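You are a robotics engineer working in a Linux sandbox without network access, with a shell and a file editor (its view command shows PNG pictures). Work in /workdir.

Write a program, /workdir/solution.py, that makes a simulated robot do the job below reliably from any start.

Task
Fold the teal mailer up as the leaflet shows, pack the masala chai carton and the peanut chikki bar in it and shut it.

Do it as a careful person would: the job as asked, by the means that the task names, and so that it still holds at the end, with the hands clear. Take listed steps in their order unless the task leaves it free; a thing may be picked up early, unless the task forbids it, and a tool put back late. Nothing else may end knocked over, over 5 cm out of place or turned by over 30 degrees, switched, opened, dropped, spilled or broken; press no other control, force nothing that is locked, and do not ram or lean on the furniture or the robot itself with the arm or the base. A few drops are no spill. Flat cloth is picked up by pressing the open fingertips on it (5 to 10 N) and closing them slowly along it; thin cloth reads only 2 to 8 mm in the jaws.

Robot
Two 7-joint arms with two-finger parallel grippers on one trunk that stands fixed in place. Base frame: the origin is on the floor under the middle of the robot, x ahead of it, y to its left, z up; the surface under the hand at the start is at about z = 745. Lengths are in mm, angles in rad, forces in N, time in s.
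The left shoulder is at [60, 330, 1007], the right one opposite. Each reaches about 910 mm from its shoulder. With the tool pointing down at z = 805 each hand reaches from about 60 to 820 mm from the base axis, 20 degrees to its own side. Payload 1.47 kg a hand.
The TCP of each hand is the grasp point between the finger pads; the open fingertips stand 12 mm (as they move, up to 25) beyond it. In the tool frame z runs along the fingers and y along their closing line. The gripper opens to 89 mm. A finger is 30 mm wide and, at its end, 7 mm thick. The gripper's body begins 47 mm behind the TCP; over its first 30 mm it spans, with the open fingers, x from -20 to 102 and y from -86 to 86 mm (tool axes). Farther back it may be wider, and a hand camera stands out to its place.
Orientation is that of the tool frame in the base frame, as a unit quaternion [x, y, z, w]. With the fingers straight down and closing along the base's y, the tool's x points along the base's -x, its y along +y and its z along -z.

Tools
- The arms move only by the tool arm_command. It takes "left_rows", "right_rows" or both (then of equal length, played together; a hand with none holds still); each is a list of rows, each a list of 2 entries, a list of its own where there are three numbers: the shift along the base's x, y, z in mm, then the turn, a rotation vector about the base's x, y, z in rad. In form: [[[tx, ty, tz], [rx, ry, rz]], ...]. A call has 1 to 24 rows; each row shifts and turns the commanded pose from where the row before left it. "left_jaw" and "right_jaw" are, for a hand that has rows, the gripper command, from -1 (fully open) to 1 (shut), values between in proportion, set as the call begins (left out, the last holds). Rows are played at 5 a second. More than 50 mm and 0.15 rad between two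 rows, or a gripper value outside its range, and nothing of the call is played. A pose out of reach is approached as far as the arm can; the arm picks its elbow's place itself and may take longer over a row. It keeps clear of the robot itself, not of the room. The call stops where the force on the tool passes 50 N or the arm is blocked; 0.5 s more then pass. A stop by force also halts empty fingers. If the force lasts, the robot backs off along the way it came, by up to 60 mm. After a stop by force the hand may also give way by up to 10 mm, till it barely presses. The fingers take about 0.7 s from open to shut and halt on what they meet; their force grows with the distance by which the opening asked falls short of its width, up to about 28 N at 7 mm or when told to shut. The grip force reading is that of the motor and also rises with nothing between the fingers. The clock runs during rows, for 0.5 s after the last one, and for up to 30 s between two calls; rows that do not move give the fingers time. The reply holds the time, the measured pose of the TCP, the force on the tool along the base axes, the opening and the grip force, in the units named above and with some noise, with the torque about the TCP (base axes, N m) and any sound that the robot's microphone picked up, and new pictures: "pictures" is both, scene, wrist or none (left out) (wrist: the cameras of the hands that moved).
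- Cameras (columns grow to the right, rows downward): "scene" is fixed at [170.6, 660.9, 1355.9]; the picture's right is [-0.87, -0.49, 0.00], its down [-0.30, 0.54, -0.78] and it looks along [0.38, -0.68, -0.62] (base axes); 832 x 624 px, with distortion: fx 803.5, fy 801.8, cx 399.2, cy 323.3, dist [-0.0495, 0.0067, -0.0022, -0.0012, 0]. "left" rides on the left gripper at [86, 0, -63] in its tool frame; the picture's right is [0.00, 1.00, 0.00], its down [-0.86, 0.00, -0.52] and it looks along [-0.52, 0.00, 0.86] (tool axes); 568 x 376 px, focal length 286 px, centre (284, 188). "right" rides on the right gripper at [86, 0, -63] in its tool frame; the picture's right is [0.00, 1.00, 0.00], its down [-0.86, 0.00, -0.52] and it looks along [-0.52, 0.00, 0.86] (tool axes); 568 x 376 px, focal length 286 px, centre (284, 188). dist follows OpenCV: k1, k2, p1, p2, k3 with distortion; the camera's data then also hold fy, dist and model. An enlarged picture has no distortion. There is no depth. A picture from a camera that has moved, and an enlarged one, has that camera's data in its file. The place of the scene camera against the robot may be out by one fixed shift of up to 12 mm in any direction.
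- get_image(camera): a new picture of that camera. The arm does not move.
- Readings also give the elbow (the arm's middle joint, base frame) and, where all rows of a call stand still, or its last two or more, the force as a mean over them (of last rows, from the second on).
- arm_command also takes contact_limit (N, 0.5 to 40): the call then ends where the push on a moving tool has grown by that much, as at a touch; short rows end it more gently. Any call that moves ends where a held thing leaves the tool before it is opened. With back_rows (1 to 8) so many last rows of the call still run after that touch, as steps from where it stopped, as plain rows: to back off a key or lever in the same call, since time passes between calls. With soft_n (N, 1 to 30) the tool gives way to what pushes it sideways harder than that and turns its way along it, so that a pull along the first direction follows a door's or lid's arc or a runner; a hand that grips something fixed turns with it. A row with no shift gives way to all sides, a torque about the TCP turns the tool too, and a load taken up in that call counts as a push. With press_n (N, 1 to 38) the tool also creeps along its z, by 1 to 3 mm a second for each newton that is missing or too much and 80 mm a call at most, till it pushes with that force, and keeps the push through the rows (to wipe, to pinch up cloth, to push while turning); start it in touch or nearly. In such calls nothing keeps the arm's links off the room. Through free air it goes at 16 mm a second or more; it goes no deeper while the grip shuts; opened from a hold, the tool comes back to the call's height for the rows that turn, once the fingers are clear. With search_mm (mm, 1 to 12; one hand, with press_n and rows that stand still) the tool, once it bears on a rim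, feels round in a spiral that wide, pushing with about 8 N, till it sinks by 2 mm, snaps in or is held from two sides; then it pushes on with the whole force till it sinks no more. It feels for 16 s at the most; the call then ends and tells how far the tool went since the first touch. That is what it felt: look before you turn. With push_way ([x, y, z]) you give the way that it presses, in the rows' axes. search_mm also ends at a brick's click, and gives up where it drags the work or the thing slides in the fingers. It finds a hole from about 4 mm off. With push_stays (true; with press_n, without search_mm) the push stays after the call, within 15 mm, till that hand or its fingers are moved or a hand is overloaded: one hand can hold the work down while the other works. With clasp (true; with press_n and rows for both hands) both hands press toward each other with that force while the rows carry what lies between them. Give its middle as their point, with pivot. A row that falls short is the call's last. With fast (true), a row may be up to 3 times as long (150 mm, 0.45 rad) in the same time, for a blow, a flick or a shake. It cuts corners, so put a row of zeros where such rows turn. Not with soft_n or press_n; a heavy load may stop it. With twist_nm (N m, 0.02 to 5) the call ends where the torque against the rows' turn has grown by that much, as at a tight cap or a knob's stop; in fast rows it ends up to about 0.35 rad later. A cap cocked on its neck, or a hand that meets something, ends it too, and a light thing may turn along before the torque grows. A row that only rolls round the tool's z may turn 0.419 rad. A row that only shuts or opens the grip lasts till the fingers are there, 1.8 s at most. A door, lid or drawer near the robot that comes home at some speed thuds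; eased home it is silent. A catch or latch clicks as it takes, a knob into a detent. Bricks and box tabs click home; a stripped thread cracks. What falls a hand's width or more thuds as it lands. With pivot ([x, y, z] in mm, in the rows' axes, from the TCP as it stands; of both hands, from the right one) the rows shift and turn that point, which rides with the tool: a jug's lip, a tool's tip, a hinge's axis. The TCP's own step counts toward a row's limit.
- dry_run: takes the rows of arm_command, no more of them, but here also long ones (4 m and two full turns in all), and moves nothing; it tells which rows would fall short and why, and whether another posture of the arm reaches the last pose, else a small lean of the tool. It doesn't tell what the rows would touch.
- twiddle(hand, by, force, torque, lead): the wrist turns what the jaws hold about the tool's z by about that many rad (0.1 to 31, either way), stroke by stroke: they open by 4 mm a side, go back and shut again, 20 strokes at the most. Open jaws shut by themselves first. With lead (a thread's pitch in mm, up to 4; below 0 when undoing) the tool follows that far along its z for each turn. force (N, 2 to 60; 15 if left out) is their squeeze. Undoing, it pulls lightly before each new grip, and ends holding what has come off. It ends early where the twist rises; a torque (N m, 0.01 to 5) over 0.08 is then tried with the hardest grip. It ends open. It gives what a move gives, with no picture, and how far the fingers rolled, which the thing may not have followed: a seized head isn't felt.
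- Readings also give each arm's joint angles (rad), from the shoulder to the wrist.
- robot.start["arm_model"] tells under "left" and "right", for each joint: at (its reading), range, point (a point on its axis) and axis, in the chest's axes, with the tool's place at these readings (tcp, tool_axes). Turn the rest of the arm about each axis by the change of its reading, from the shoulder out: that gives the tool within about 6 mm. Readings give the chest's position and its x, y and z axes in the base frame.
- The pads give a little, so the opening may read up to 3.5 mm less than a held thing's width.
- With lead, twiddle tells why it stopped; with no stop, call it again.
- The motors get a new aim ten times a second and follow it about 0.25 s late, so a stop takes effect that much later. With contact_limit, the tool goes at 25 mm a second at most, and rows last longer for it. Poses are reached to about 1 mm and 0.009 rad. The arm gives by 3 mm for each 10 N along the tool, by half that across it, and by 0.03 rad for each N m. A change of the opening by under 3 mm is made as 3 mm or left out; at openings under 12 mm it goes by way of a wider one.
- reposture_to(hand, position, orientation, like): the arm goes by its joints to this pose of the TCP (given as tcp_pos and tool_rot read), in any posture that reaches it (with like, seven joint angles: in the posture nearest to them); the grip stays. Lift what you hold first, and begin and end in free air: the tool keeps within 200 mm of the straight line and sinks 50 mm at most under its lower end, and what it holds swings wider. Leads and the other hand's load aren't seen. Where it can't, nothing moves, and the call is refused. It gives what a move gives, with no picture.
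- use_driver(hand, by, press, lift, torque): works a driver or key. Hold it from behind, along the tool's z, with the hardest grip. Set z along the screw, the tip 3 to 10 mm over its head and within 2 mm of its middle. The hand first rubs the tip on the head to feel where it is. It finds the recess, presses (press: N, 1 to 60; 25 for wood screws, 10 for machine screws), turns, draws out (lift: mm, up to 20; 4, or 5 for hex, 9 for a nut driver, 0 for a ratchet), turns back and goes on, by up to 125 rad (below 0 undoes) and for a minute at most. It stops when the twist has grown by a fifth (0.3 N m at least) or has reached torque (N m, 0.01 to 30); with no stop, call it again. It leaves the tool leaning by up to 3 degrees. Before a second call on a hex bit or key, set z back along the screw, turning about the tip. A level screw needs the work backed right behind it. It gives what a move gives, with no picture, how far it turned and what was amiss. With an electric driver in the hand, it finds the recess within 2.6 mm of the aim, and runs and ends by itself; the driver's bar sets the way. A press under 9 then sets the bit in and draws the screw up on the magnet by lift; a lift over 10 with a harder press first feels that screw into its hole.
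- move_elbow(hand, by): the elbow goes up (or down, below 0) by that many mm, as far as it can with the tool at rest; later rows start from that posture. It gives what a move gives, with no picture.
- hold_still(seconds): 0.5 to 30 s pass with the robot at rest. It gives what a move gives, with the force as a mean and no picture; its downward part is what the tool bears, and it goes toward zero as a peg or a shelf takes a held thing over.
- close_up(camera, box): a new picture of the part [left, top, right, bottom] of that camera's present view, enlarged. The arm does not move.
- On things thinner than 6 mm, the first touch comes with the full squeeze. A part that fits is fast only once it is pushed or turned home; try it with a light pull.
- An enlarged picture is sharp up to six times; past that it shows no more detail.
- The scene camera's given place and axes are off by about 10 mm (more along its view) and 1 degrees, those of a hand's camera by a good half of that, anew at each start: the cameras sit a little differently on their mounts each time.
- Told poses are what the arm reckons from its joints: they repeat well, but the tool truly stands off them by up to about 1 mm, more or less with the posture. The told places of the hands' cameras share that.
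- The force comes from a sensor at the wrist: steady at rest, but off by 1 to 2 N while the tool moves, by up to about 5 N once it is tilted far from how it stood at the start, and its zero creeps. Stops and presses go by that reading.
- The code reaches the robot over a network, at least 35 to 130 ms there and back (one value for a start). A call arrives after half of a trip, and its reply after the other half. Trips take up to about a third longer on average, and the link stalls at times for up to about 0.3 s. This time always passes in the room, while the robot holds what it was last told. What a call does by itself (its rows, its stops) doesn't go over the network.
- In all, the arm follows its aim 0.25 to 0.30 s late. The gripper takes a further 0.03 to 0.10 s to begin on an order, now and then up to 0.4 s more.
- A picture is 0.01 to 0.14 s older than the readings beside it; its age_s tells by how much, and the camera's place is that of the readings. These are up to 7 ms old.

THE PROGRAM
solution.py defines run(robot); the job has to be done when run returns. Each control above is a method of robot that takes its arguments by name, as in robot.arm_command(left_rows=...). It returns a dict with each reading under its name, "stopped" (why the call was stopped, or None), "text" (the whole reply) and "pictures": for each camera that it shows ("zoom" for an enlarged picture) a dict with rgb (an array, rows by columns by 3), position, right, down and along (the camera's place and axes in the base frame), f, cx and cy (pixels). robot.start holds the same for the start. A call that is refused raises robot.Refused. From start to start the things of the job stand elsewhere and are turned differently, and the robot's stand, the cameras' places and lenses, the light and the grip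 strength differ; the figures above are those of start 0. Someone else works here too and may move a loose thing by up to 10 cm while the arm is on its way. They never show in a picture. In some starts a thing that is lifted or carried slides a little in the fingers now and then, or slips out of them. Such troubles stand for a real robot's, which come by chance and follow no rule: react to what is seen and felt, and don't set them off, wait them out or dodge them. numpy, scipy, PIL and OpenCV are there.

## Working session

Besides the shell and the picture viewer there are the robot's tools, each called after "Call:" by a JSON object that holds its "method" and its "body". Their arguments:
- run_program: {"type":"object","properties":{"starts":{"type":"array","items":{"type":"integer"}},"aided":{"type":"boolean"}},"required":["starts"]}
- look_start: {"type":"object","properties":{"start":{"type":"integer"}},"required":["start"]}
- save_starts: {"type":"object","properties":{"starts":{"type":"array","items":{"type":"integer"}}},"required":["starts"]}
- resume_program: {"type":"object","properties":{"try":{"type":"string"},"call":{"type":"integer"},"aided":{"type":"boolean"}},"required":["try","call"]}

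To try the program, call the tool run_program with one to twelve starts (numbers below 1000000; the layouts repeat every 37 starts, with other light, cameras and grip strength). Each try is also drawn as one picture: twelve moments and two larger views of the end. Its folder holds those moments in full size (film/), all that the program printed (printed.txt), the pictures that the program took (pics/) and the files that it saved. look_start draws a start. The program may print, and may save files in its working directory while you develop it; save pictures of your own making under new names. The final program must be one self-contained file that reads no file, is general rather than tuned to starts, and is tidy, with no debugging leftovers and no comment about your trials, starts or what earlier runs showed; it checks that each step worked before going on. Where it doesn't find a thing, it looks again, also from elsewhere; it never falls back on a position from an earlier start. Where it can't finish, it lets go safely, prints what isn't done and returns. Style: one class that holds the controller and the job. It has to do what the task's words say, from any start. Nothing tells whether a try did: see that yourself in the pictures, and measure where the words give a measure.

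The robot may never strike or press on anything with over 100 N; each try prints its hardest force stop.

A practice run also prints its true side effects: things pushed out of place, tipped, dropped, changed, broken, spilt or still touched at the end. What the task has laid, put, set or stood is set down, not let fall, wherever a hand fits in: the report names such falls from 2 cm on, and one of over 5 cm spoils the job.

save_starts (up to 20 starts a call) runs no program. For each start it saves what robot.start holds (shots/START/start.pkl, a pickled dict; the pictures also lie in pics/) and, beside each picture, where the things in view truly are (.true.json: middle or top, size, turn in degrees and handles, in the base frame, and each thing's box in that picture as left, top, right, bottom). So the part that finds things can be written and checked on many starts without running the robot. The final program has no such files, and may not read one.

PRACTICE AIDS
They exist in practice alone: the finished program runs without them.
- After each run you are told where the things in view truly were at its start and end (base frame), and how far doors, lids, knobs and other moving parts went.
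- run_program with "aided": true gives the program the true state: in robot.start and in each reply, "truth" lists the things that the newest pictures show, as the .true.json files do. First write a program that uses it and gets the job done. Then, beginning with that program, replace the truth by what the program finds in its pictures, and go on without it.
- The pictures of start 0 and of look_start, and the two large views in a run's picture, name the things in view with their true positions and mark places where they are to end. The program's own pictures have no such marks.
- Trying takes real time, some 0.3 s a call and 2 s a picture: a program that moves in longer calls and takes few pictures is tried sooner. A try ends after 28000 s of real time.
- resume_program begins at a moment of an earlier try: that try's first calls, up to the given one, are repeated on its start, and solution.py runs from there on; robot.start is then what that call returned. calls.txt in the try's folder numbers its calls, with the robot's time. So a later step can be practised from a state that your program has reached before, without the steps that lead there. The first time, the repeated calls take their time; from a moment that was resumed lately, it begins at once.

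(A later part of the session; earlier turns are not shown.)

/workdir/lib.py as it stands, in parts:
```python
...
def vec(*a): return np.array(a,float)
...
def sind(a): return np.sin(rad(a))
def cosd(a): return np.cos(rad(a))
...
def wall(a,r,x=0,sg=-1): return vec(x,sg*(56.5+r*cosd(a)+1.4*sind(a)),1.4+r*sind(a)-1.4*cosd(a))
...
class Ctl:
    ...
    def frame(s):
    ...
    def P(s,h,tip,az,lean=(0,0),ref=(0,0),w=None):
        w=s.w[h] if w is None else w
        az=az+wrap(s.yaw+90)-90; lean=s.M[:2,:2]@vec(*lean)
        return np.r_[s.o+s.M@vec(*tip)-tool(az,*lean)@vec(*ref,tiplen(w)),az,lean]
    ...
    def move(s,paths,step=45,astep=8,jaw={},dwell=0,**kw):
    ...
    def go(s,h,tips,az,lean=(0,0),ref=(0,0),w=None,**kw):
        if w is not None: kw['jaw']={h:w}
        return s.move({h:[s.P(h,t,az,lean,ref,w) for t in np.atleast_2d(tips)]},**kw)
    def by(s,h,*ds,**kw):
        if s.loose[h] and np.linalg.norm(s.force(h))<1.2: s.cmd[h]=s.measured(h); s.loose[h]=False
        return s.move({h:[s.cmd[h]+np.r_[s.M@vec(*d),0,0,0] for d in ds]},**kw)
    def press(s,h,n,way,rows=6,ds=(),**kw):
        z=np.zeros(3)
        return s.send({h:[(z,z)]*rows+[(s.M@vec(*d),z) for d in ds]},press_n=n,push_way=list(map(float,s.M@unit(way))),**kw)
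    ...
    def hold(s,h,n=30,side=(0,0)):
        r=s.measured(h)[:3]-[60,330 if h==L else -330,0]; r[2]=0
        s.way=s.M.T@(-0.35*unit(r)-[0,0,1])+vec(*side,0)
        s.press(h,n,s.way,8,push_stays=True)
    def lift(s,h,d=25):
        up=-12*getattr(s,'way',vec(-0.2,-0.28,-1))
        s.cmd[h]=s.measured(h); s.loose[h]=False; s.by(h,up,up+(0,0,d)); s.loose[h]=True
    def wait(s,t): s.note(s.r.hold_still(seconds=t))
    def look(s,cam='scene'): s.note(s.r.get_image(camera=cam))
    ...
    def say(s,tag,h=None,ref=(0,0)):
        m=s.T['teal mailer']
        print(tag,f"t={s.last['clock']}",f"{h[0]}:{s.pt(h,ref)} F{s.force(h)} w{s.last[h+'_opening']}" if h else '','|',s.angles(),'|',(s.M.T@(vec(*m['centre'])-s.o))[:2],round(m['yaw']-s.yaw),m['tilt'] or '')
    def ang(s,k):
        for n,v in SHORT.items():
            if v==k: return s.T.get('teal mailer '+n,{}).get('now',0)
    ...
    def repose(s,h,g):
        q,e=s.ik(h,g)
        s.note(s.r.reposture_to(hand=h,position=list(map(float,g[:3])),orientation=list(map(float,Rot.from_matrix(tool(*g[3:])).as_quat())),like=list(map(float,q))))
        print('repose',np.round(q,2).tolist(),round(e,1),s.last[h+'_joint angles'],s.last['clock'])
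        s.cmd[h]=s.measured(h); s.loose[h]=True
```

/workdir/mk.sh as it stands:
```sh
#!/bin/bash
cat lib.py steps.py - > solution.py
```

Call:
{"method": "resume_program", "body": {"try": "024_start23", "call": 19, "aided": true}}

```text
start 23: the program ran to its end; ended at 59 s after 13 calls; force stops 0; side effects: gift box is still touched; picture: runs/025_start23/film.png
truly, at the start (base frame, mm): teal mailer middle [534.0, 1.0, 746.0], turned -83.0 degrees; masala chai carton middle [489.0, 298.0, 755.0], turned 132.0 degrees; teal mailer inside top [538.0, 2.0, 748.0], turned -83.0 degrees; peanut chikki bar middle [522.0, -315.0, 753.0], turned 162.0 degrees; teal mailer right front ear middle [461.0, -123.0, 746.0], turned to -0.0 degrees (shut 90.0, open 0.0); teal mailer right inner wall middle [556.0, -192.0, 746.0], turned to 0.0 degrees (shut 90.0, open 0.0); teal mailer right wall top middle [552.0, -158.0, 746.0], turned to 0.0 degrees (shut 90.0, open 0.0); teal mailer right outer wall middle [548.0, -123.0, 746.0], turned to -0.0 degrees (shut 90.0, open 0.0); teal mailer left front ear middle [435.0, 105.0, 746.0], turned to -0.0 degrees (shut 90.0, open 0.0); teal mailer front wall middle [447.0, -9.0, 746.0], turned to 0.0 degrees (shut 90.0, open 0.0); teal mailer left wall top middle [516.0, 160.0, 746.0], turned to 0.0 degrees (shut 90.0, open 0.0); teal mailer left inner wall middle [512.0, 194.0, 746.0], turned to 0.0 degrees (shut 90.0, open 0.0); teal mailer left outer wall middle [520.0, 125.0, 746.0], turned to -0.0 degrees (shut 90.0, open 0.0); teal mailer right back ear middle [633.0, -103.0, 746.0], turned to 0.0 degrees (shut 90.0, open 0.0); steel gathiya die middle [540.0, -490.0, 767.0], turned 0.0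 degrees; teal mailer left back ear middle [607.0, 125.0, 746.0], turned to 0.0 degrees (shut 90.0, open 0.0)
truly, at the end (base frame, mm): teal mailer middle [533.0, 1.0, 746.0], turned -83.0 degrees; masala chai carton middle [489.0, 298.0, 755.0], turned 132.0 degrees; teal mailer inside top [537.0, 1.0, 748.0], turned -83.0 degrees; peanut chikki bar middle [522.0, -315.0, 753.0], turned 162.0 degrees; teal mailer front wall middle [473.0, -6.0, 777.0], turned to 82.8 degrees (shut 90.0, open 0.0); teal mailer back wall middle [621.0, 11.0, 747.0], turned to 0.1 degrees (shut 90.0, open 0.0); teal mailer right outer wall middle [548.0, -123.0, 747.0], turned to 0.0 degrees (shut 90.0, open 0.0); teal mailer right front ear middle [484.0, -121.0, 776.0], turned to -6.9 degrees (shut 90.0, open 0.0); teal mailer right lid wing middle [719.0, -83.0, 747.0], turned to 0.9 degrees (shut 90.0, open 0.0); teal mailer right back ear middle [633.0, -103.0, 747.0], turned to 0.0 degrees (shut 90.0, open 0.0); teal mailer right wall top middle [552.0, -158.0, 747.0], turned to 0.0 degrees (shut 90.0, open 0.0); teal mailer left outer wall middle [518.0, 125.0, 747.0], turned to 0.0 degrees (shut 90.0, open 0.0); teal mailer left front ear middle [457.0, 107.0, 776.0], turned to -6.9 degrees (shut 90.0, open 0.0); teal mailer lid middle [706.0, 21.0, 747.0], turned to -0.2 degrees (shut 90.0, open 0.0); teal mailer left back ear middle [606.0, 125.0, 747.0], turned to 0.0 degrees (shut 90.0, open 0.0); teal mailer right inner wall middle [556.0, -192.0, 747.0], turned to -0.0 degrees (shut 90.0, open 0.0)
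truly, parts that move: teal mailer right front ear turns from 90 (shut) to 0 (open) degrees: -0 at the start, -19.7 to -0 on the way, -6.9 at the end; teal mailer right inner wall turns from 90 (shut) to 0 (open) degrees: 0 at the start, 0 to 0 on the way, -0 at the end; teal mailer right wall top turns from 90 (shut) to 0 (open) degrees: 0 at the start, 0 to 0 on the way, 0 at the end; teal mailer right outer wall turns from 90 (shut) to 0 (open) degrees: -0 at the start, -0 to -0 on the way, 0 at the end; teal mailer left front ear turns from 90 (shut) to 0 (open) degrees: -0 at the start, -19.7 to -0 on the way, -6.9 at the end; teal mailer front wall turns from 90 (shut) to 0 (open) degrees: 0 at the start, 0 to 143.6 on the way, 82.8 at the end; teal mailer left wall top turns from 90 (shut) to 0 (open) degrees: 0 at the start, 0 to 0 on the way, -0 at the end; teal mailer left inner wall turns from 90 (shut) to 0 (open) degrees: 0 at the start, 0 to 0 on the way, 0 at the end
table t=48.3 r:[100.1 223.6   0.6] F[ 1.  -1.3  4. ] w0.0 | F=83 lfe=-7 rfe=-7 | [-0.1  0.3] 0 
edge t=50.3 r:[ 99.4 217.6   0.3] F[1.5 6.3 1.8] w0.0 | F=83 lfe=-7 rfe=-7 | [-0.1  0.3] 0 
1 t=51.3 r:[100.8 216.9   1.4] F[ 2.3  7.7 -0.4] w0.0 | F=83 lfe=-7 rfe=-7 | [-0.1  0.3] 0 
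2.5 t=52.3 r:[100.8 216.9   5.9] F[ 2.2  8.  -0.3] w0.0 | B=1 F=83 lfe=-7 lid=1 rfe=-7 rw=1 | [-0.1  0.3] 0 
5 t=53.3 r:[101.  216.7  11.3] F[2.5 5.9 0. ] w0.0 | B=2 F=83 lfe=-7 lid=2 rfe=-7 rw=2 | [-0.1  0.3] 0 
9 t=54.3 r:[101.  215.1  22.4] F[ 3.   5.2 -0.2] w0.0 | B=5 F=83 lfe=-7 lid=4 rfe=-7 rw=3 | [-0.1  0.3] 0 
14 t=55.3 r:[ 97.5 209.9  35.7] F[0.2 0.1 0.2] w0.0 | F=83 lfe=-7 rfe=-7 rw=1 | [-0.1  0.3] 0 
20 t=56.3 r:[ 95.8 199.5  52.3] F[ 0.5  0.1 -0.4] w0.0 | F=83 lfe=-7 rfe=-7 rw=1 | [-0.1  0.3] 0 
26 t=57.3 r:[ 93.  187.3  67.8] F[0.2 0.1 0. ] w0.0 | F=83 lfe=-7 rfe=-7 rw=1 | [-0.1  0.3] 0 
32 t=58.3 r:[ 91.4 174.1  82.6] F[0.2 0.4 0. ] w0.0 | F=83 lfe=-7 rfe=-7 rw=1 | [-0.1  0.3] 0 
40 t=59.3 r:[ 89.9 155.8 100.1] F[ 0.4  0.1 -0.4] w0.0 | F=83 lfe=-7 rfe=-7 rw=1 | [-0.1  0.3] 0
```

```bash
cd /workdir && ./mk.sh <<'EOF'
def run(robot):
    c=Ctl(robot); c.w={L:0,R:0}
    c.look(R); c.frame()
    d=vec(-0.337,-0.941,0)
    for ln,w,N,A in [((33,-12),0,9,[0,5,14,24,32]),((20,-7),0,9,[0,5,14,24,32]),((33,-12),0,14,[0,5,14,24,32])]:
        ref=(-14.7,4); e=vec(98,216.9,0)
        c.go(R,[e-26*d+[0,0,60],e-6*d+[0,0,20],e-6*d+[0,0,2]],70.3,ln,ref,w=w)
        c.press(R,4,(0,0,-1),7); c.say('table',R,ref)
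        c.press(R,N,d,7); c.say('edge',R,ref)
        c.press(R,N,d,0,np.diff([wall(a,160.4,98,1) for a in A],axis=0)); c.say('up',R,ref)
        c.by(R,(5,40,0)); c.say('rel',R,ref)
        if c.ang('B')>4: break
EOF
```

```text
(no output)
```

Call:
{"method": "resume_program", "body": {"try": "024_start23", "call": 19, "aided": true}}

```text
start 23: the program ran to its end; ended at 67 s after 16 calls; force stops 0; side effects: gift box is still touched; picture: runs/026_start23/film.png
truly, at the start (base frame, mm): teal mailer middle [534.0, 1.0, 746.0], turned -83.0 degrees; masala chai carton middle [489.0, 298.0, 755.0], turned 132.0 degrees; teal mailer inside top [538.0, 2.0, 748.0], turned -83.0 degrees; peanut chikki bar middle [522.0, -315.0, 753.0], turned 162.0 degrees; teal mailer right front ear middle [461.0, -123.0, 746.0], turned to -0.0 degrees (shut 90.0, open 0.0); teal mailer right inner wall middle [556.0, -192.0, 746.0], turned to 0.0 degrees (shut 90.0, open 0.0); teal mailer right wall top middle [552.0, -158.0, 746.0], turned to 0.0 degrees (shut 90.0, open 0.0); teal mailer right outer wall middle [548.0, -123.0, 746.0], turned to -0.0 degrees (shut 90.0, open 0.0); teal mailer left front ear middle [435.0, 105.0, 746.0], turned to -0.0 degrees (shut 90.0, open 0.0); teal mailer front wall middle [447.0, -9.0, 746.0], turned to 0.0 degrees (shut 90.0, open 0.0); teal mailer left wall top middle [516.0, 160.0, 746.0], turned to 0.0 degrees (shut 90.0, open 0.0); teal mailer left inner wall middle [512.0, 194.0, 746.0], turned to 0.0 degrees (shut 90.0, open 0.0); teal mailer left outer wall middle [520.0, 125.0, 746.0], turned to -0.0 degrees (shut 90.0, open 0.0); teal mailer right back ear middle [633.0, -103.0, 746.0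], turned to 0.0 degrees (shut 90.0, open 0.0); steel gathiya die middle [540.0, -490.0, 767.0], turned 0.0 degrees; teal mailer left back ear middle [607.0, 125.0, 746.0], turned to 0.0 degrees (shut 90.0, open 0.0)
truly, at the end (base frame, mm): teal mailer middle [533.0, 1.0, 746.0], turned -83.0 degrees; masala chai carton middle [489.0, 298.0, 755.0], turned 132.0 degrees; teal mailer inside top [537.0, 1.0, 748.0], turned -83.0 degrees; peanut chikki bar middle [522.0, -315.0, 753.0], turned 162.0 degrees; teal mailer front wall middle [473.0, -6.0, 777.0], turned to 82.8 degrees (shut 90.0, open 0.0); teal mailer back wall middle [621.0, 11.0, 746.0], turned to -0.0 degrees (shut 90.0, open 0.0); teal mailer right outer wall middle [548.0, -123.0, 747.0], turned to 0.0 degrees (shut 90.0, open 0.0); teal mailer right front ear middle [484.0, -121.0, 776.0], turned to -6.9 degrees (shut 90.0, open 0.0); teal mailer right lid wing middle [719.0, -83.0, 747.0], turned to 0.1 degrees (shut 90.0, open 0.0); teal mailer right back ear middle [633.0, -103.0, 747.0], turned to 0.0 degrees (shut 90.0, open 0.0); teal mailer right wall top middle [552.0, -158.0, 747.0], turned to 0.0 degrees (shut 90.0, open 0.0); teal mailer left outer wall middle [519.0, 125.0, 747.0], turned to 0.0 degrees (shut 90.0, open 0.0); teal mailer left front ear middle [457.0, 107.0, 776.0], turned to -6.9 degrees (shut 90.0, open 0.0); teal mailer tuck flap middle [789.0, 31.0, 747.0], turned to 0.3 degrees (shut 90.0, open 0.0); teal mailer left back ear middle [606.0, 125.0, 747.0], turned to 0.0 degrees (shut 90.0, open 0.0); teal mailer lid middle [707.0, 21.0, 747.0], turned to 0.2 degrees (shut 90.0, open 0.0)
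truly, parts that move: teal mailer right front ear turns from 90 (shut) to 0 (open) degrees: -0 at the start, -6.9 to -0 on the way, -6.9 at the end; teal mailer right inner wall turns from 90 (shut) to 0 (open) degrees: 0 at the start, 0 to 0 on the way, 0 at the end; teal mailer right wall top turns from 90 (shut) to 0 (open) degrees: 0 at the start, 0 to 0 on the way, 0 at the end; teal mailer right outer wall turns from 90 (shut) to 0 (open) degrees: -0 at the start, -0 to -0 on the way, 0 at the end; teal mailer left front ear turns from 90 (shut) to 0 (open) degrees: -0 at the start, -6.9 to -0 on the way, -6.9 at the end; teal mailer front wall turns from 90 (shut) to 0 (open) degrees: 0 at the start, 0 to 82.8 on the way, 82.8 at the end; teal mailer left wall top turns from 90 (shut) to 0 (open) degrees: 0 at the start, 0 to 0 on the way, 0 at the end; teal mailer left inner wall turns from 90 (shut) to 0 (open) degrees: 0 at the start, 0 to 0 on the way, 0 at the end
table t=47.7 r:[ 99.8 223.2   0.5] F[ 1.  -1.4  4.4] w0.0 | F=83 lfe=-7 rfe=-7 | [-0.1  0.3] 0 
edge t=49.7 r:[ 99.9 217.3   0.6] F[2.4 8.4 1. ] w0.0 | F=83 lfe=-7 rfe=-7 | [-0.1  0.3] 0 
up t=51.1 r:[ 98.9 194.5  80.6] F[ 0.4  0.1 -0.5] w0.0 | F=83 lfe=-7 lid=-1 rfe=-7 flap=1 | [-0.1  0.3] 0 
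rel t=52.8 r:[103.7 234.2  79.8] F[ 0.2 -0.  -0.6] w0.0 | F=83 lfe=-7 lid=-1 rfe=-7 flap=1 | [-0.1  0.3] 0 
   ! ['right hand out of reach, approached as far as the arm can: row 2 (row 2: the arm is stretched; short by 9.0 mm and 0.105 rad)']
table t=55.8 r:[105.9 237.6  51.2] F[0.2 0.5 0.4] w0.0 | F=83 lfe=-7 lid=-1 rfe=-7 flap=1 | [-0.1  0.3] 0 
   ! ['right hand out of reach, approached as far as the arm can: row 7 (row 7: joint 4 at its end (1 is at the shoulder); short by 0.0 mm and 0.0 rad)']
edge t=57.8 r:[ 99.1 220.3  51.7] F[0.  0.4 0. ] w0.0 | F=83 lfe=-7 lid=-1 rfe=-7 flap=1 | [-0.1  0.3] 0 
   ! ['right hand out of reach, approached as far as the arm can: row 1 (row 1: joint 4 at its end (1 is at the shoulder); short by 7.0 mm and 0.0 rad)']
up t=58.6 r:[ 99.  220.2  58.3] F[-0.2  0.2 -0.5] w0.0 | F=83 lfe=-7 lid=-1 rfe=-7 flap=1 | [-0.1  0.3] 0 
   ! ['right hand out of reach, approached as far as the arm can: row 1 (row 1: the arm is stretched; short by 21.0 mm and 0.0 rad)']
rel t=59.9 r:[101.7 238.1  58.8] F[0.1 0.2 0.1] w0.0 | F=83 lfe=-7 lid=-1 rfe=-7 flap=1 | [-0.1  0.3] 0 
table t=63.1 r:[100.  223.6   0.5] F[ 0.8 -2.3  4.7] w0.0 | F=83 lfe=-7 lid=-1 rfe=-7 flap=1 | [-0.1  0.3] 0 
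edge t=65.1 r:[102.4 217.    1.1] F[ 4.4 13.1  0.1] w0.0 | F=83 lfe=-7 rfe=-7 flap=1 | [-0.1  0.3] 0 
up t=66.5 r:[ 97.8 189.9  81.6] F[ 0.4  0.2 -0.5] w0.0 | F=83 lfe=-7 rfe=-7 | [-0.1  0.3] 0 
rel t=67.4 r:[101.7 230.7  82.1] F[ 0.   0.1 -0.4] w0.0 | F=83 lfe=-7 rfe=-7 | [-0.1  0.3] 0
```

```bash
cd /workdir && ./mk.sh <<'EOF'
def run(robot):
    c=Ctl(robot)
    c.repose(L,c.P(L,(-200,0,250),180)); c.repose(R,c.P(R,(150,50,250),250))
    ref=(14.7,0); d=vec(-0.337,-0.941,0); e=vec(103,215.1,0)
    c.move({L:[c.P(L,(20,5,40),180,(-15,0),(14.7,0),0)],R:[c.P(R,e-6*d+[0,0,60],250.3,ref=ref,w=16)]},jaw={L:0,R:16})
    c.go(L,(20,5,6),180,(-15,0),(14.7,0)); c.hold(L,30); c.look(R); c.frame(); c.say('hold',L,(14.7,0))
    c.go(R,e-6*d+[0,0,2],250.3,ref=ref)
    c.press(R,4,(0,0,-1),7); c.say('table',R,ref)
    c.press(R,7,d+[0,0,-0.05],7); c.say('edge',R,ref)
    A=[0,2.5,5,9,14,20,26,32,40]
    for a,b in zip(A,A[1:]):
        c.press(R,7,d,0,[(wall(b,158.6,98,1)-wall(a,158.6,98,1))/2]*2); 
        B=c.ang('B'); l=c.ang('lid'); print('card z',round(63.3*sind(B)+95.3*sind(B+l)+10*sind(c.ang('rw')),1),end=' '); c.say(b,R,ref)
    c.by(R,(15,50,0)); c.say('rel',R,ref)
EOF
```

```text
(no output)
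```

Call:
{"method": "run_program", "body": {"starts": [11], "aided": true}}

```text
start 11: the program ran to its end; ended at 28 s after 18 calls; force stops 0; side effects: gift box is still touched; picture: runs/027_start11/film.png
truly, at the start (base frame, mm): teal mailer middle [475.0, -18.0, 746.0], turned -109.0 degrees; masala chai carton middle [479.0, 277.0, 755.0], turned -63.0 degrees; teal mailer inside top [479.0, -19.0, 748.0], turned -109.0 degrees; peanut chikki bar middle [570.0, -272.0, 753.0], turned -136.0 degrees; teal mailer right lid wing middle [606.0, -174.0, 746.0], turned to 0.0 degrees (shut 90.0, open 0.0); teal mailer right back ear middle [519.0, -154.0, 746.0], turned to 0.0 degrees (shut 90.0, open 0.0); teal mailer right inner wall middle [412.0, -201.0, 746.0], turned to 0.0 degrees (shut 90.0, open 0.0); teal mailer right wall top middle [423.0, -169.0, 746.0], turned to 0.0 degrees (shut 90.0, open 0.0); teal mailer right outer wall middle [434.0, -136.0, 746.0], turned to -0.0 degrees (shut 90.0, open 0.0); teal mailer lid middle [640.0, -74.0, 746.0], turned to -0.0 degrees (shut 90.0, open 0.0); brass sev die middle [458.0, -519.0, 767.0], turned -13.0 degrees; teal mailer back wall middle [558.0, -46.0, 746.0], turned to -0.0 degrees (shut 90.0, open 0.0); teal mailer left front ear middle [430.0, 119.0, 746.0], turned to -0.0 degrees (shut 90.0, open 0.0); teal mailer tuck flap middle [718.0, -101.0, 746.0], turned to -0.0 degrees (shut 90.0, open 0.0); die rest middle [414.0, -509.0, 755.0], turned -103.0 degrees; steel gathiya die middle [369.0, -498.0, 767.0], turned -13.0 degrees
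truly, at the end (base frame, mm): teal mailer middle [475.0, -18.0, 746.0], turned -109.0 degrees; masala chai carton middle [479.0, 277.0, 755.0], turned -63.0 degrees; teal mailer inside top [479.0, -19.0, 748.0], turned -109.0 degrees; peanut chikki bar middle [570.0, -272.0, 753.0], turned -136.0 degrees; teal mailer back wall middle [558.0, -46.0, 748.0], turned to 3.1 degrees (shut 90.0, open 0.0); teal mailer front wall middle [392.0, 11.0, 747.0], turned to 0.0 degrees (shut 90.0, open 0.0); teal mailer right outer wall middle [434.0, -136.0, 747.0], turned to 0.0 degrees (shut 90.0, open 0.0); teal mailer right back ear middle [520.0, -155.0, 748.0], turned to -0.0 degrees (shut 90.0, open 0.0); teal mailer right front ear middle [356.0, -98.0, 747.0], turned to 0.0 degrees (shut 90.0, open 0.0); teal mailer right lid wing middle [606.0, -174.0, 753.0], turned to 0.8 degrees (shut 90.0, open 0.0); teal mailer right wall top middle [423.0, -169.0, 747.0], turned to -0.0 degrees (shut 90.0, open 0.0); teal mailer left outer wall middle [515.0, 101.0, 747.0], turned to 0.0 degrees (shut 90.0, open 0.0); teal mailer tuck flap middle [718.0, -101.0, 757.0], turned to -0.1 degrees (shut 90.0, open 0.0); teal mailer left back ear middle [594.0, 63.0, 748.0], turned to -0.0 degrees (shut 90.0, open 0.0); teal mailer left front ear middle [430.0, 119.0, 747.0], turned to 0.0 degrees (shut 90.0, open 0.0); teal mailer right inner wall middle [412.0, -201.0, 747.0], turned to -0.0 degrees (shut 90.0, open 0.0)
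truly, parts that move: teal mailer right lid wing turns from 90 (shut) to 0 (open) degrees: 0 at the start, 0 to 5.5 on the way, 0.8 at the end; teal mailer right back ear turns from 90 (shut) to 0 (open) degrees: 0 at the start, 0 to 0 on the way, -0 at the end; teal mailer right inner wall turns from 90 (shut) to 0 (open) degrees: 0 at the start, 0 to 0 on the way, -0 at the end; teal mailer right wall top turns from 90 (shut) to 0 (open) degrees: 0 at the start, 0 to 0 on the way, -0 at the end; teal mailer right outer wall turns from 90 (shut) to 0 (open) degrees: -0 at the start, -0 to -0 on the way, 0 at the end; teal mailer lid turns from 90 (shut) to 0 (open) degrees: -0 at the start, -0.3 to 12.3 on the way, -0.3 at the end; teal mailer back wall turns from 90 (shut) to 0 (open) degrees: -0 at the start, -0 to 16.4 on the way, 3.1 at the end; teal mailer left front ear turns from 90 (shut) to 0 (open) degrees: -0 at the start, -0 to -0 on the way, 0 at the end
repose [0.32, 0.09, 0.0, 1.81, 0.0, 1.23, 1.56] 0.0 [0.34, 0.094, -0.021, 1.813, -0.003, 1.234, 1.562] 5.3
repose [0.36, -0.12, 0.0, 2.05, 0.0, 1.2, -2.11] 0.0 [0.363, -0.117, -0.005, 2.056, 0.0, 1.204, -2.11] 7.9
hold t=13.8 l:[18.5  3.5  1.6] F[-1.3 -6.  34.1] w0.0 |  | [0.3 0.2] 0 
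table t=17.6 r:[104.4 220.6   0.1] F[ 1.4 -1.2  4.1] w16.1 |  | [0.3 0.2] 0 
edge t=19.6 r:[102.7 216.1   0.4] F[2.  5.8 3. ] w15.6 |  | [0.3 0.2] 0 
card z 4.8 2.5 t=20.5 r:[103.2 216.1   5.3] F[ 1.6  7.7 -0.5] w15.6 | B=1 lid=1 | [0.3 0.2] 0 
card z 11.8 5 t=21.5 r:[103.1 215.7  12. ] F[ 0.8  7.2 -0.3] w15.6 | B=3 lid=2 rw=2 | [0.3 0.2] 0 
card z 22.2 9 t=22.5 r:[103.2 214.4  23. ] F[ 1.2  6.2 -0.4] w15.6 | B=5 lid=4 rw=3 | [0.3 0.2] 0 
card z 35.3 14 t=23.5 r:[103.5 211.8  36.7] F[1.6 5.9 0.1] w15.6 | B=8 lid=7 rw=5 | [0.3 0.2] 0 
card z 50.6 20 t=24.5 r:[103.5 207.1  52.3] F[ 1.4  4.6 -0.1] w16.1 | B=12 lid=10 rw=6 | [0.3 0.2] 0 
card z 64.5 26 t=25.5 r:[103.2 200.7  67.5] F[1.1 4.7 0.1] w16.1 | B=16 lid=12 rw=5 | [0.3 0.2] 0 
card z 8.2 32 t=26.5 r:[100.5 188.7  80.9] F[ 0.2 -0.  -0.3] w15.6 | B=3 rw=1 | [0.3 0.2] 0 
card z 8.2 40 t=27.4 r:[ 99.5 171.6  98.9] F[ 0.4  0.3 -0.1] w15.6 | B=3 rw=1 | [0.3 0.2] 0 
rel t=28.4 r:[114.9 222.2  99.3] F[ 0.2  0.4 -0.3] w15.6 | B=3 rw=1 | [0.3 0.2] 0
```

```bash
cd /workdir && cat > steps.py <<'EOF'
HAND={1:R,-1:L}
def S(c,g,tip,az,lean=(0,0),ref=(0,0),w=None):
    return c.P(HAND[g],(tip[0]*g,tip[1],tip[2]),az if g>0 else 180-az,(lean[0]*g,lean[1]),(ref[0],ref[1]*g),w)
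def path(c,g,*ws,w=None,**kw):
    if w is not None: kw['jaw']={HAND[g]:w}
    return c.move({HAND[g]:[S(c,g,*x,w=w) for x in ws]},**kw)
def hold(c,g,xy,az,lean,ref=(0,0),via=(),n=30):
    path(c,g,*via,((*xy,6),az,lean,ref),w=0); c.hold(HAND[g],n)
def catch(c,g,e,d,az,ref,N,arc,w):
    h=HAND[g]; m=vec(g,1,1); d=vec(*d,0); e=vec(*e,0)
    path(c,g,(e-6*d+[0,0,25],az,(0,0),ref),(e-6*d+[0,0,2],az,(0,0),ref),w=w)
    c.press(h,4,(0,0,-1),7); c.say('table',h,ref)
    c.press(h,N,d*m+[0,0,-0.05],7); c.say('edge',h,ref)
    c.press(h,N,d*m,0,np.diff(arc,axis=0)*m); c.say('up',h,ref)
def front(c):
    c.repose(L,c.P(L,(-200,0,250),180)); c.repose(R,c.P(R,(120,-100,250),260))
    hold(c,-1,(15,25),0,(15,0),(14.7,0),[((30,25,120),0,(15,0))],34); c.look(L); c.frame()
    ref=(-14.7,0)
    catch(c,1,(0,-119.5),(0,1),270,ref,12,[wall(a,63) for a in [0,3,9,16,24,32]],40)
    path(c,1,*[(wall(a,r),270,(0,-np.interp(a,[40,100,145],[0,20,8])),ref) for a,r in [(42,60),(55,57),(70,54),(90,53),(110,53),(125,53),(142,53)]])
    c.press(R,15,(0,0.5,-0.866),24); c.say('press',R,ref)
    path(c,1,*[(wall(a,53),270,(0,-8),ref) for a in (125,100,70)],((0,-110,100),270),((100,0,130),270)); c.say('rel',R,ref)
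def back(c,g):
    h,o=HAND[g],HAND[-g]; ref=(14.7,0)
    path(c,g,((103,220,80),250.3,(0,0),ref),w=16); c.look(h); c.frame()
    catch(c,g,(103,215.1),(-0.337,-0.941),250.3,ref,6,[wall(a,158.6,0,1) for a in [0,3,9,16,23,30,36]],16)
    c.wait(1); c.by(h,(5*g,45,-10)); c.say('rel',h,ref)
    path(c,g,((108,228,30),270,(25,0),ref),w=0)
    path(c,g,*[(wall(a,r,103,1)-[0,0,dz],270,(l,0),ref) for a,r,dz,l in [(16,157,18,25),(25,156,20,25),(35,155,20,27),(45,155,20,30),(60,156,20,30),(75,157,22,30),(95,132,0,30)]],step=25,dwell=5); c.say('95',h,ref)
    path(c,g,((103,110,125),270,(30,0),ref),((108,185,100),270,(30,0),ref)); c.say('rel',h,ref)
    c.lift(o,40)
    hold(c,-g,(138,5),90,(25,0),(0,4),[((0,0,110),0,(15,0)),((138,5,110),90,(25,0))],25); c.look(o); c.frame(); c.say('hold',o)
    path(c,g,((103,140,112),270,(30,0),ref),*[(wall(a,r,x,1),270,(32,0),ref) for a,r,x in [(75,132,103),(90,130,100),(105,128,100),(120,120,92),(130,100,76),(141,85,70)]],step=25); c.say('140',h,ref)
    c.press(h,8,(0,-0.5,-0.866),24); c.say('press',h,ref)
    path(c,g,*[(wall(a,r,x,1),270,(32,0),ref) for a,r,x in [(130,100,80),(118,122,95),(100,128,100),(85,130,103),(68,130,108)]],((200,110,130),270,(32,0)),((200,0,130),270,(20,0)),step=25,pictures='scene'); c.say('rel',h,ref)
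def ear(c,g,e):
    def at(phi,z,lean,rho=32):
        u=vec(cosd(phi),-e*sind(phi),0); n=vec(-sind(phi),-e*cosd(phi),0)
        return (vec(90,e*(56.5+0.15*z),z)+rho*u-n*(14.7*abs(n[1])+6*abs(n[0])+1.4),270,(lean,0))
    big=45 if e>0 else 10
    p=at(-22,20,big)
    path(c,g,((185,e*40,90),270,(big,0)),((175,p[0][1],60),270,(big,0)),p,at(15,22,big),at(45,26,big*0.75),at(70,28,big*0.4),at(95,26,5),at(120,20,0),at(140,14,0),at(160,12,0),w=0,step=25,dwell=15); c.say('ear',HAND[g])
    path(c,g,at(140,14,0),at(120,20,0),at(95,26,0),at(80,26,0),((125,e*10,90),270),step=25); c.say('rel',HAND[g])
EOF
./mk.sh <<'EOF'
def run(robot):
    c=Ctl(robot)
    front(c); back(c,1); ear(c,1,-1); ear(c,1,1)
EOF
```

```text
(no output)
```

Call:
{"method": "run_program", "body": {"starts": [11], "aided": true}}

```text
start 11: the program ran to its end; ended at 82 s after 37 calls; force stops 0; side effects: gift box left side is still touched; picture: runs/028_start11/film.png
truly, at the start (base frame, mm): teal mailer middle [475.0, -18.0, 746.0], turned -109.0 degrees; masala chai carton middle [479.0, 277.0, 755.0], turned -63.0 degrees; teal mailer inside top [479.0, -19.0, 748.0], turned -109.0 degrees; peanut chikki bar middle [570.0, -272.0, 753.0], turned -136.0 degrees; teal mailer right lid wing middle [606.0, -174.0, 746.0], turned to 0.0 degrees (shut 90.0, open 0.0); teal mailer right back ear middle [519.0, -154.0, 746.0], turned to 0.0 degrees (shut 90.0, open 0.0); teal mailer right inner wall middle [412.0, -201.0, 746.0], turned to 0.0 degrees (shut 90.0, open 0.0); teal mailer right wall top middle [423.0, -169.0, 746.0], turned to 0.0 degrees (shut 90.0, open 0.0); teal mailer right outer wall middle [434.0, -136.0, 746.0], turned to -0.0 degrees (shut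 90.0, open 0.0); teal mailer lid middle [640.0, -74.0, 746.0], turned to -0.0 degrees (shut 90.0, open 0.0); brass sev die middle [458.0, -519.0, 767.0], turned -13.0 degrees; teal mailer back wall middle [558.0, -46.0, 746.0], turned to -0.0 degrees (shut 90.0, open 0.0); teal mailer left front ear middle [430.0, 119.0, 746.0], turned to -0.0 degrees (shut 90.0, open 0.0); teal mailer tuck flap middle [718.0, -101.0, 746.0], turned to -0.0 degrees (shut 90.0, open 0.0); die rest middle [414.0, -509.0, 755.0], turned -103.0 degrees; steel gathiya die middle [369.0, -498.0, 767.0], turned -13.0 degrees
truly, at the end (base frame, mm): teal mailer middle [476.0, -18.0, 746.0], turned -108.0 degrees; masala chai carton middle [479.0, 277.0, 755.0], turned -63.0 degrees; teal mailer inside top [480.0, -19.0, 748.0], turned -108.0 degrees; peanut chikki bar middle [570.0, -272.0, 753.0], turned -136.0 degrees; teal mailer left wall top middle [526.0, 134.0, 746.0], turned to 0.4 degrees (shut 90.0, open 0.0); teal mailer left outer wall middle [515.0, 101.0, 746.0], turned to -0.0 degrees (shut 90.0, open 0.0); teal mailer left inner wall middle [536.0, 167.0, 747.0], turned to -0.0 degrees (shut 90.0, open 0.0); teal mailer left back ear middle [594.0, 65.0, 747.0], turned to 0.0 degrees (shut 90.0, open 0.0); teal mailer left front ear middle [429.0, 119.0, 747.0], turned to 0.0 degrees (shut 90.0, open 0.0); teal mailer right outer wall middle [437.0, -136.0, 747.0], turned to 0.0 degrees (shut 90.0, open 0.0); teal mailer right wall top middle [426.0, -169.0, 747.0], turned to -0.0 degrees (shut 90.0, open 0.0); teal mailer right inner wall middle [415.0, -202.0, 747.0], turned to -0.0 degrees (shut 90.0, open 0.0); teal mailer right back ear middle [522.0, -154.0, 747.0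], turned to 0.0 degrees (shut 90.0, open 0.0); teal mailer right front ear middle [358.0, -100.0, 747.0], turned to 0.0 degrees (shut 90.0, open 0.0); teal mailer back wall middle [560.0, -45.0, 747.0], turned to 0.0 degrees (shut 90.0, open 0.0); teal mailer left lid wing middle [675.0, 28.0, 747.0], turned to 0.0 degrees (shut 90.0, open 0.0)
truly, parts that move: teal mailer right lid wing turns from 90 (shut) to 0 (open) degrees: 0 at the start, 0 to 0 on the way, 0 at the end; teal mailer right back ear turns from 90 (shut) to 0 (open) degrees: 0 at the start, 0 to 0 on the way, 0 at the end; teal mailer right inner wall turns from 90 (shut) to 0 (open) degrees: 0 at the start, 0 to 0 on the way, -0 at the end; teal mailer right wall top turns from 90 (shut) to 0 (open) degrees: 0 at the start, 0 to 0 on the way, -0 at the end; teal mailer right outer wall turns from 90 (shut) to 0 (open) degrees: -0 at the start, -0 to -0 on the way, 0 at the end; teal mailer lid turns from 90 (shut) to 0 (open) degrees: -0 at the start, -0 to -0 on the way, -0 at the end; teal mailer back wall turns from 90 (shut) to 0 (open) degrees: -0 at the start, -0 to -0 on the way, 0 at the end; teal mailer left front ear turns from 90 (shut) to 0 (open) degrees: -0 at the start, -0 to -0 on the way, 0 at the end
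40.8 |  | [0.3 0.4] 0 
   ! ["right hand out of reach, approached as far as the arm can: row 4 (row 4: the arm would meet the robot's body; short by 7.0 mm and 0.0 rad)"]
up t=21.2 r:[   0.3 -114.9   14.4] F[ 0.1 -7.8 -2.1] w40.4 | F=12 | [0.6 2.6] 1 
   ! ['right hand out of reach, approached as far as the arm can: row 1 (row 1: the arm would meet the other arm; short by 29.0 mm and 0.017 rad)']
   ! ["right hand out of reach, approached as far as the arm can: row 1 (row 1: the arm would meet the robot's body; short by 0.0 mm and 0.0 rad)"]
press t=23.0 r:[   0.2 -114.1   13.6] F[ 1.5 -8.7 -1.5] w40.4 | F=11 | [0.3 3.6] 1 
   ! ['right hand out of reach, approached as far as the arm can: row 1 (row 1: the arm would meet the other arm; short by 44.0 mm and 0.07 rad)']
rel t=23.8 r:[   0.2 -114.    13.6] F[ 1.3 -8.7 -1.1] w40.4 | F=11 | [0.3 3.6] 1 
   ! ['right hand out of reach, approached as far as the arm can: row 1 (row 1: the arm would meet the other arm; short by 43.0 mm and 0.035 rad)']
   ! ['right hand out of reach, approached as far as the arm can: row 1 (row 1: the arm would meet the other arm; short by 42.0 mm and 0.035 rad)']
table t=27.9 r:[  -2.2 -138.9    3.1] F[ 1.6 -0.2  3.6] w16.3 |  | [0.1 0.5] 0 
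edge t=29.9 r:[  -5.6 -144.9    3.3] F[0.1 2.  3.2] w16.3 |  | [0.1 0.5] 0 
up t=31.7 r:[  -9.7 -187.9   94.6] F[ 0.2 -0.  -0.3] w16.3 |  | [0.1 0.5] 0 
rel t=34.4 r:[  -4.5 -145.    85.1] F[ 0.2  0.1 -0.1] w16.3 |  | [0.1 0.5] 0 
   ! ['right hand out of reach, approached as far as the arm can: row 1 (row 1: the arm would meet the other arm; short by 44.0 mm and 0.052 rad)']
   ! ['right hand out of reach, approached as far as the arm can: row 1 (row 1: the arm would meet the other arm; short by 24.0 mm and 0.035 rad)']
95 t=38.3 r:[  -4.2 -215.    95.8] F[ 0.3 -0.1 -0.6] w0.0 |  | [0.1 0.5] 0 
rel t=40.9 r:[107.8 185.2  99.4] F[ 0.1 -0.6 -0.1] w0.0 |  | [0.1 0.5] 0 
hold t=48.2 l:[-135.2    6.4    2.7] F[ 1.3 -3.4 27.8] w0.0 |  | [0.2 0.2] 0 
140 t=51.7 r:[69.7 -8.8 55.6] F[ 0.3 -0.3  0.1] w0.0 |  | [0.2 0.2] 0 
press t=57.1 r:[ 70.  -37.9   4.1] F[0.5 2.1 8.1] w0.0 |  | [0.2 0.2] 0 
rel t=62.0 r:[200.6 -16.6 126.2] F[ 0.2 -0.  -0.7] w0.0 |  | [0.2 0.2] 0 
ear t=69.4 r:[ 65.2 -31.3  12.4] F[ 0.4  0.5 -0.3] w0.0 |  | [0.2 0.2] 0 
rel t=71.4 r:[124.2  -9.9  89.6] F[ 0.2  0.2 -0.2] w0.0 |  | [0.2 0.2] 0 
ear t=80.0 r:[64.4 31.1 12.2] F[ 0.3  0.2 -0.3] w0.0 |  | [0.2 0.2] 0 
rel t=82.1 r:[124.1  10.   90.5] F[0.3 0.1 0.1] w0.0 |  | [0.2 0.2] 0
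```

```bash
cd /workdir && head -8 runs/028_start11/printed.txt | cut -c1-200; python3 -c "
import numpy as np
q=np.loadtxt('/workdir/runs/028_start11/q.txt'); np.set_printoptions(precision=2,suppress=True,linewidth=200)
for r in q[3:12]: print(r[0],r[1:11],r[15:25])
"; ls runs/028_start11/film
```

```text
repose [0.32, 0.09, 0.0, 1.81, 0.0, 1.23, 1.56] 0.0 [0.347, 0.094, -0.03, 1.812, 0.003, 1.236, 1.557] 5.3
repose [0.69, -0.38, 0.0, 2.3, 0.0, 1.22, -1.95] 0.0 [0.681, -0.382, 0.007, 2.304, 0.002, 1.218, -1.948] 7.7
table t=16.9 r:[  -0.2 -124.6    0.2] F[1.4 0.  4.5] w40.8 |  | [0.3 0.4] 0 
edge t=18.9 r:[  -1.9 -119.    -0.1] F[  1.8 -12.    8.8] w40.8 |  | [0.3 0.4] 0 
   ! ["right hand out of reach, approached as far as the arm can: row 4 (row 4: the arm would meet the robot's body; short by 7.0 mm and 0.0 rad)"]
up t=21.2 r:[   0.3 -114.9   14.4] F[ 0.1 -7.8 -2.1] w40.4 | F=12 | [0.6 2.6] 1 
   ! ['right hand out of reach, approached as far as the arm can: row 1 (row 1: the arm would meet the other arm; short by 29.0 mm and 0.017 rad)']
   ! ["right hand out of reach, approached as far as the arm can: row 1 (row 1: the arm would meet the robot's body; short by 0.0 mm and 0.0 rad)"]
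9.9 [  0.48   0.54   0.13   1.93   0.32   0.64   1.58 501.1  -19.5  778.1 ] [   0.68   -0.38    0.01    2.3     0.      1.22   -1.95  341.1   -98.7  1007.1 ]
12.1 [  0.48   0.53   0.14   1.96   0.33   0.58   1.56 499.8  -17.8  774.  ] [   0.68   -0.38    0.01    2.3     0.      1.22   -1.95  340.3   -98.5  1007.3 ]
12.1 [  0.48   0.53   0.14   1.96   0.33   0.58   1.56 499.8  -17.8  774.  ] [   0.68   -0.38    0.01    2.3     0.      1.22   -1.95  340.3   -98.5  1007.3 ]
14.9 [  0.48   0.53   0.14   1.96   0.33   0.58   1.56 499.8  -17.8  774.  ] [  0.78   0.3    0.12   2.3   -0.07   0.54  -1.86 343.7   27.2  771.2 ]
16.9 [  0.48   0.53   0.14   1.96   0.33   0.58   1.56 499.8  -17.8  774.  ] [  0.78   0.31   0.12   2.3   -0.07   0.54  -1.86 343.    27.8  769.1 ]
18.9 [  0.48   0.53   0.14   1.96   0.33   0.58   1.56 499.8  -17.8  774.  ] [  0.76   0.32   0.13   2.28  -0.07   0.55  -1.88 349.    27.5  768.9 ]
21.2 [  0.48   0.53   0.13   1.95   0.33   0.58   1.57 501.5  -18.4  774.2 ] [  0.02   0.43   0.85   2.25  -0.52   0.67  -1.57 352.3   24.1  783.5 ]
21.9 [  0.48   0.53   0.13   1.95   0.33   0.58   1.57 501.6  -18.4  774.2 ] [  0.02   0.43   0.85   2.25  -0.52   0.67  -1.57 352.4   24.1  783.5 ]
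23.0 [  0.48   0.53   0.13   1.95   0.33   0.58   1.57 501.8  -18.4  774.2 ] [ -0.15   0.55   1.03   2.23  -0.71   0.74  -1.45 353.1   23.8  782.7 ]
00_0s.png
01_5s.png
02_19s.png
03_25s.png
04_32s.png
05_38s.png
06_52s.png
07_57s.png
08_62s.png
09_67s.png
10_82s.png
11_82s.png
```

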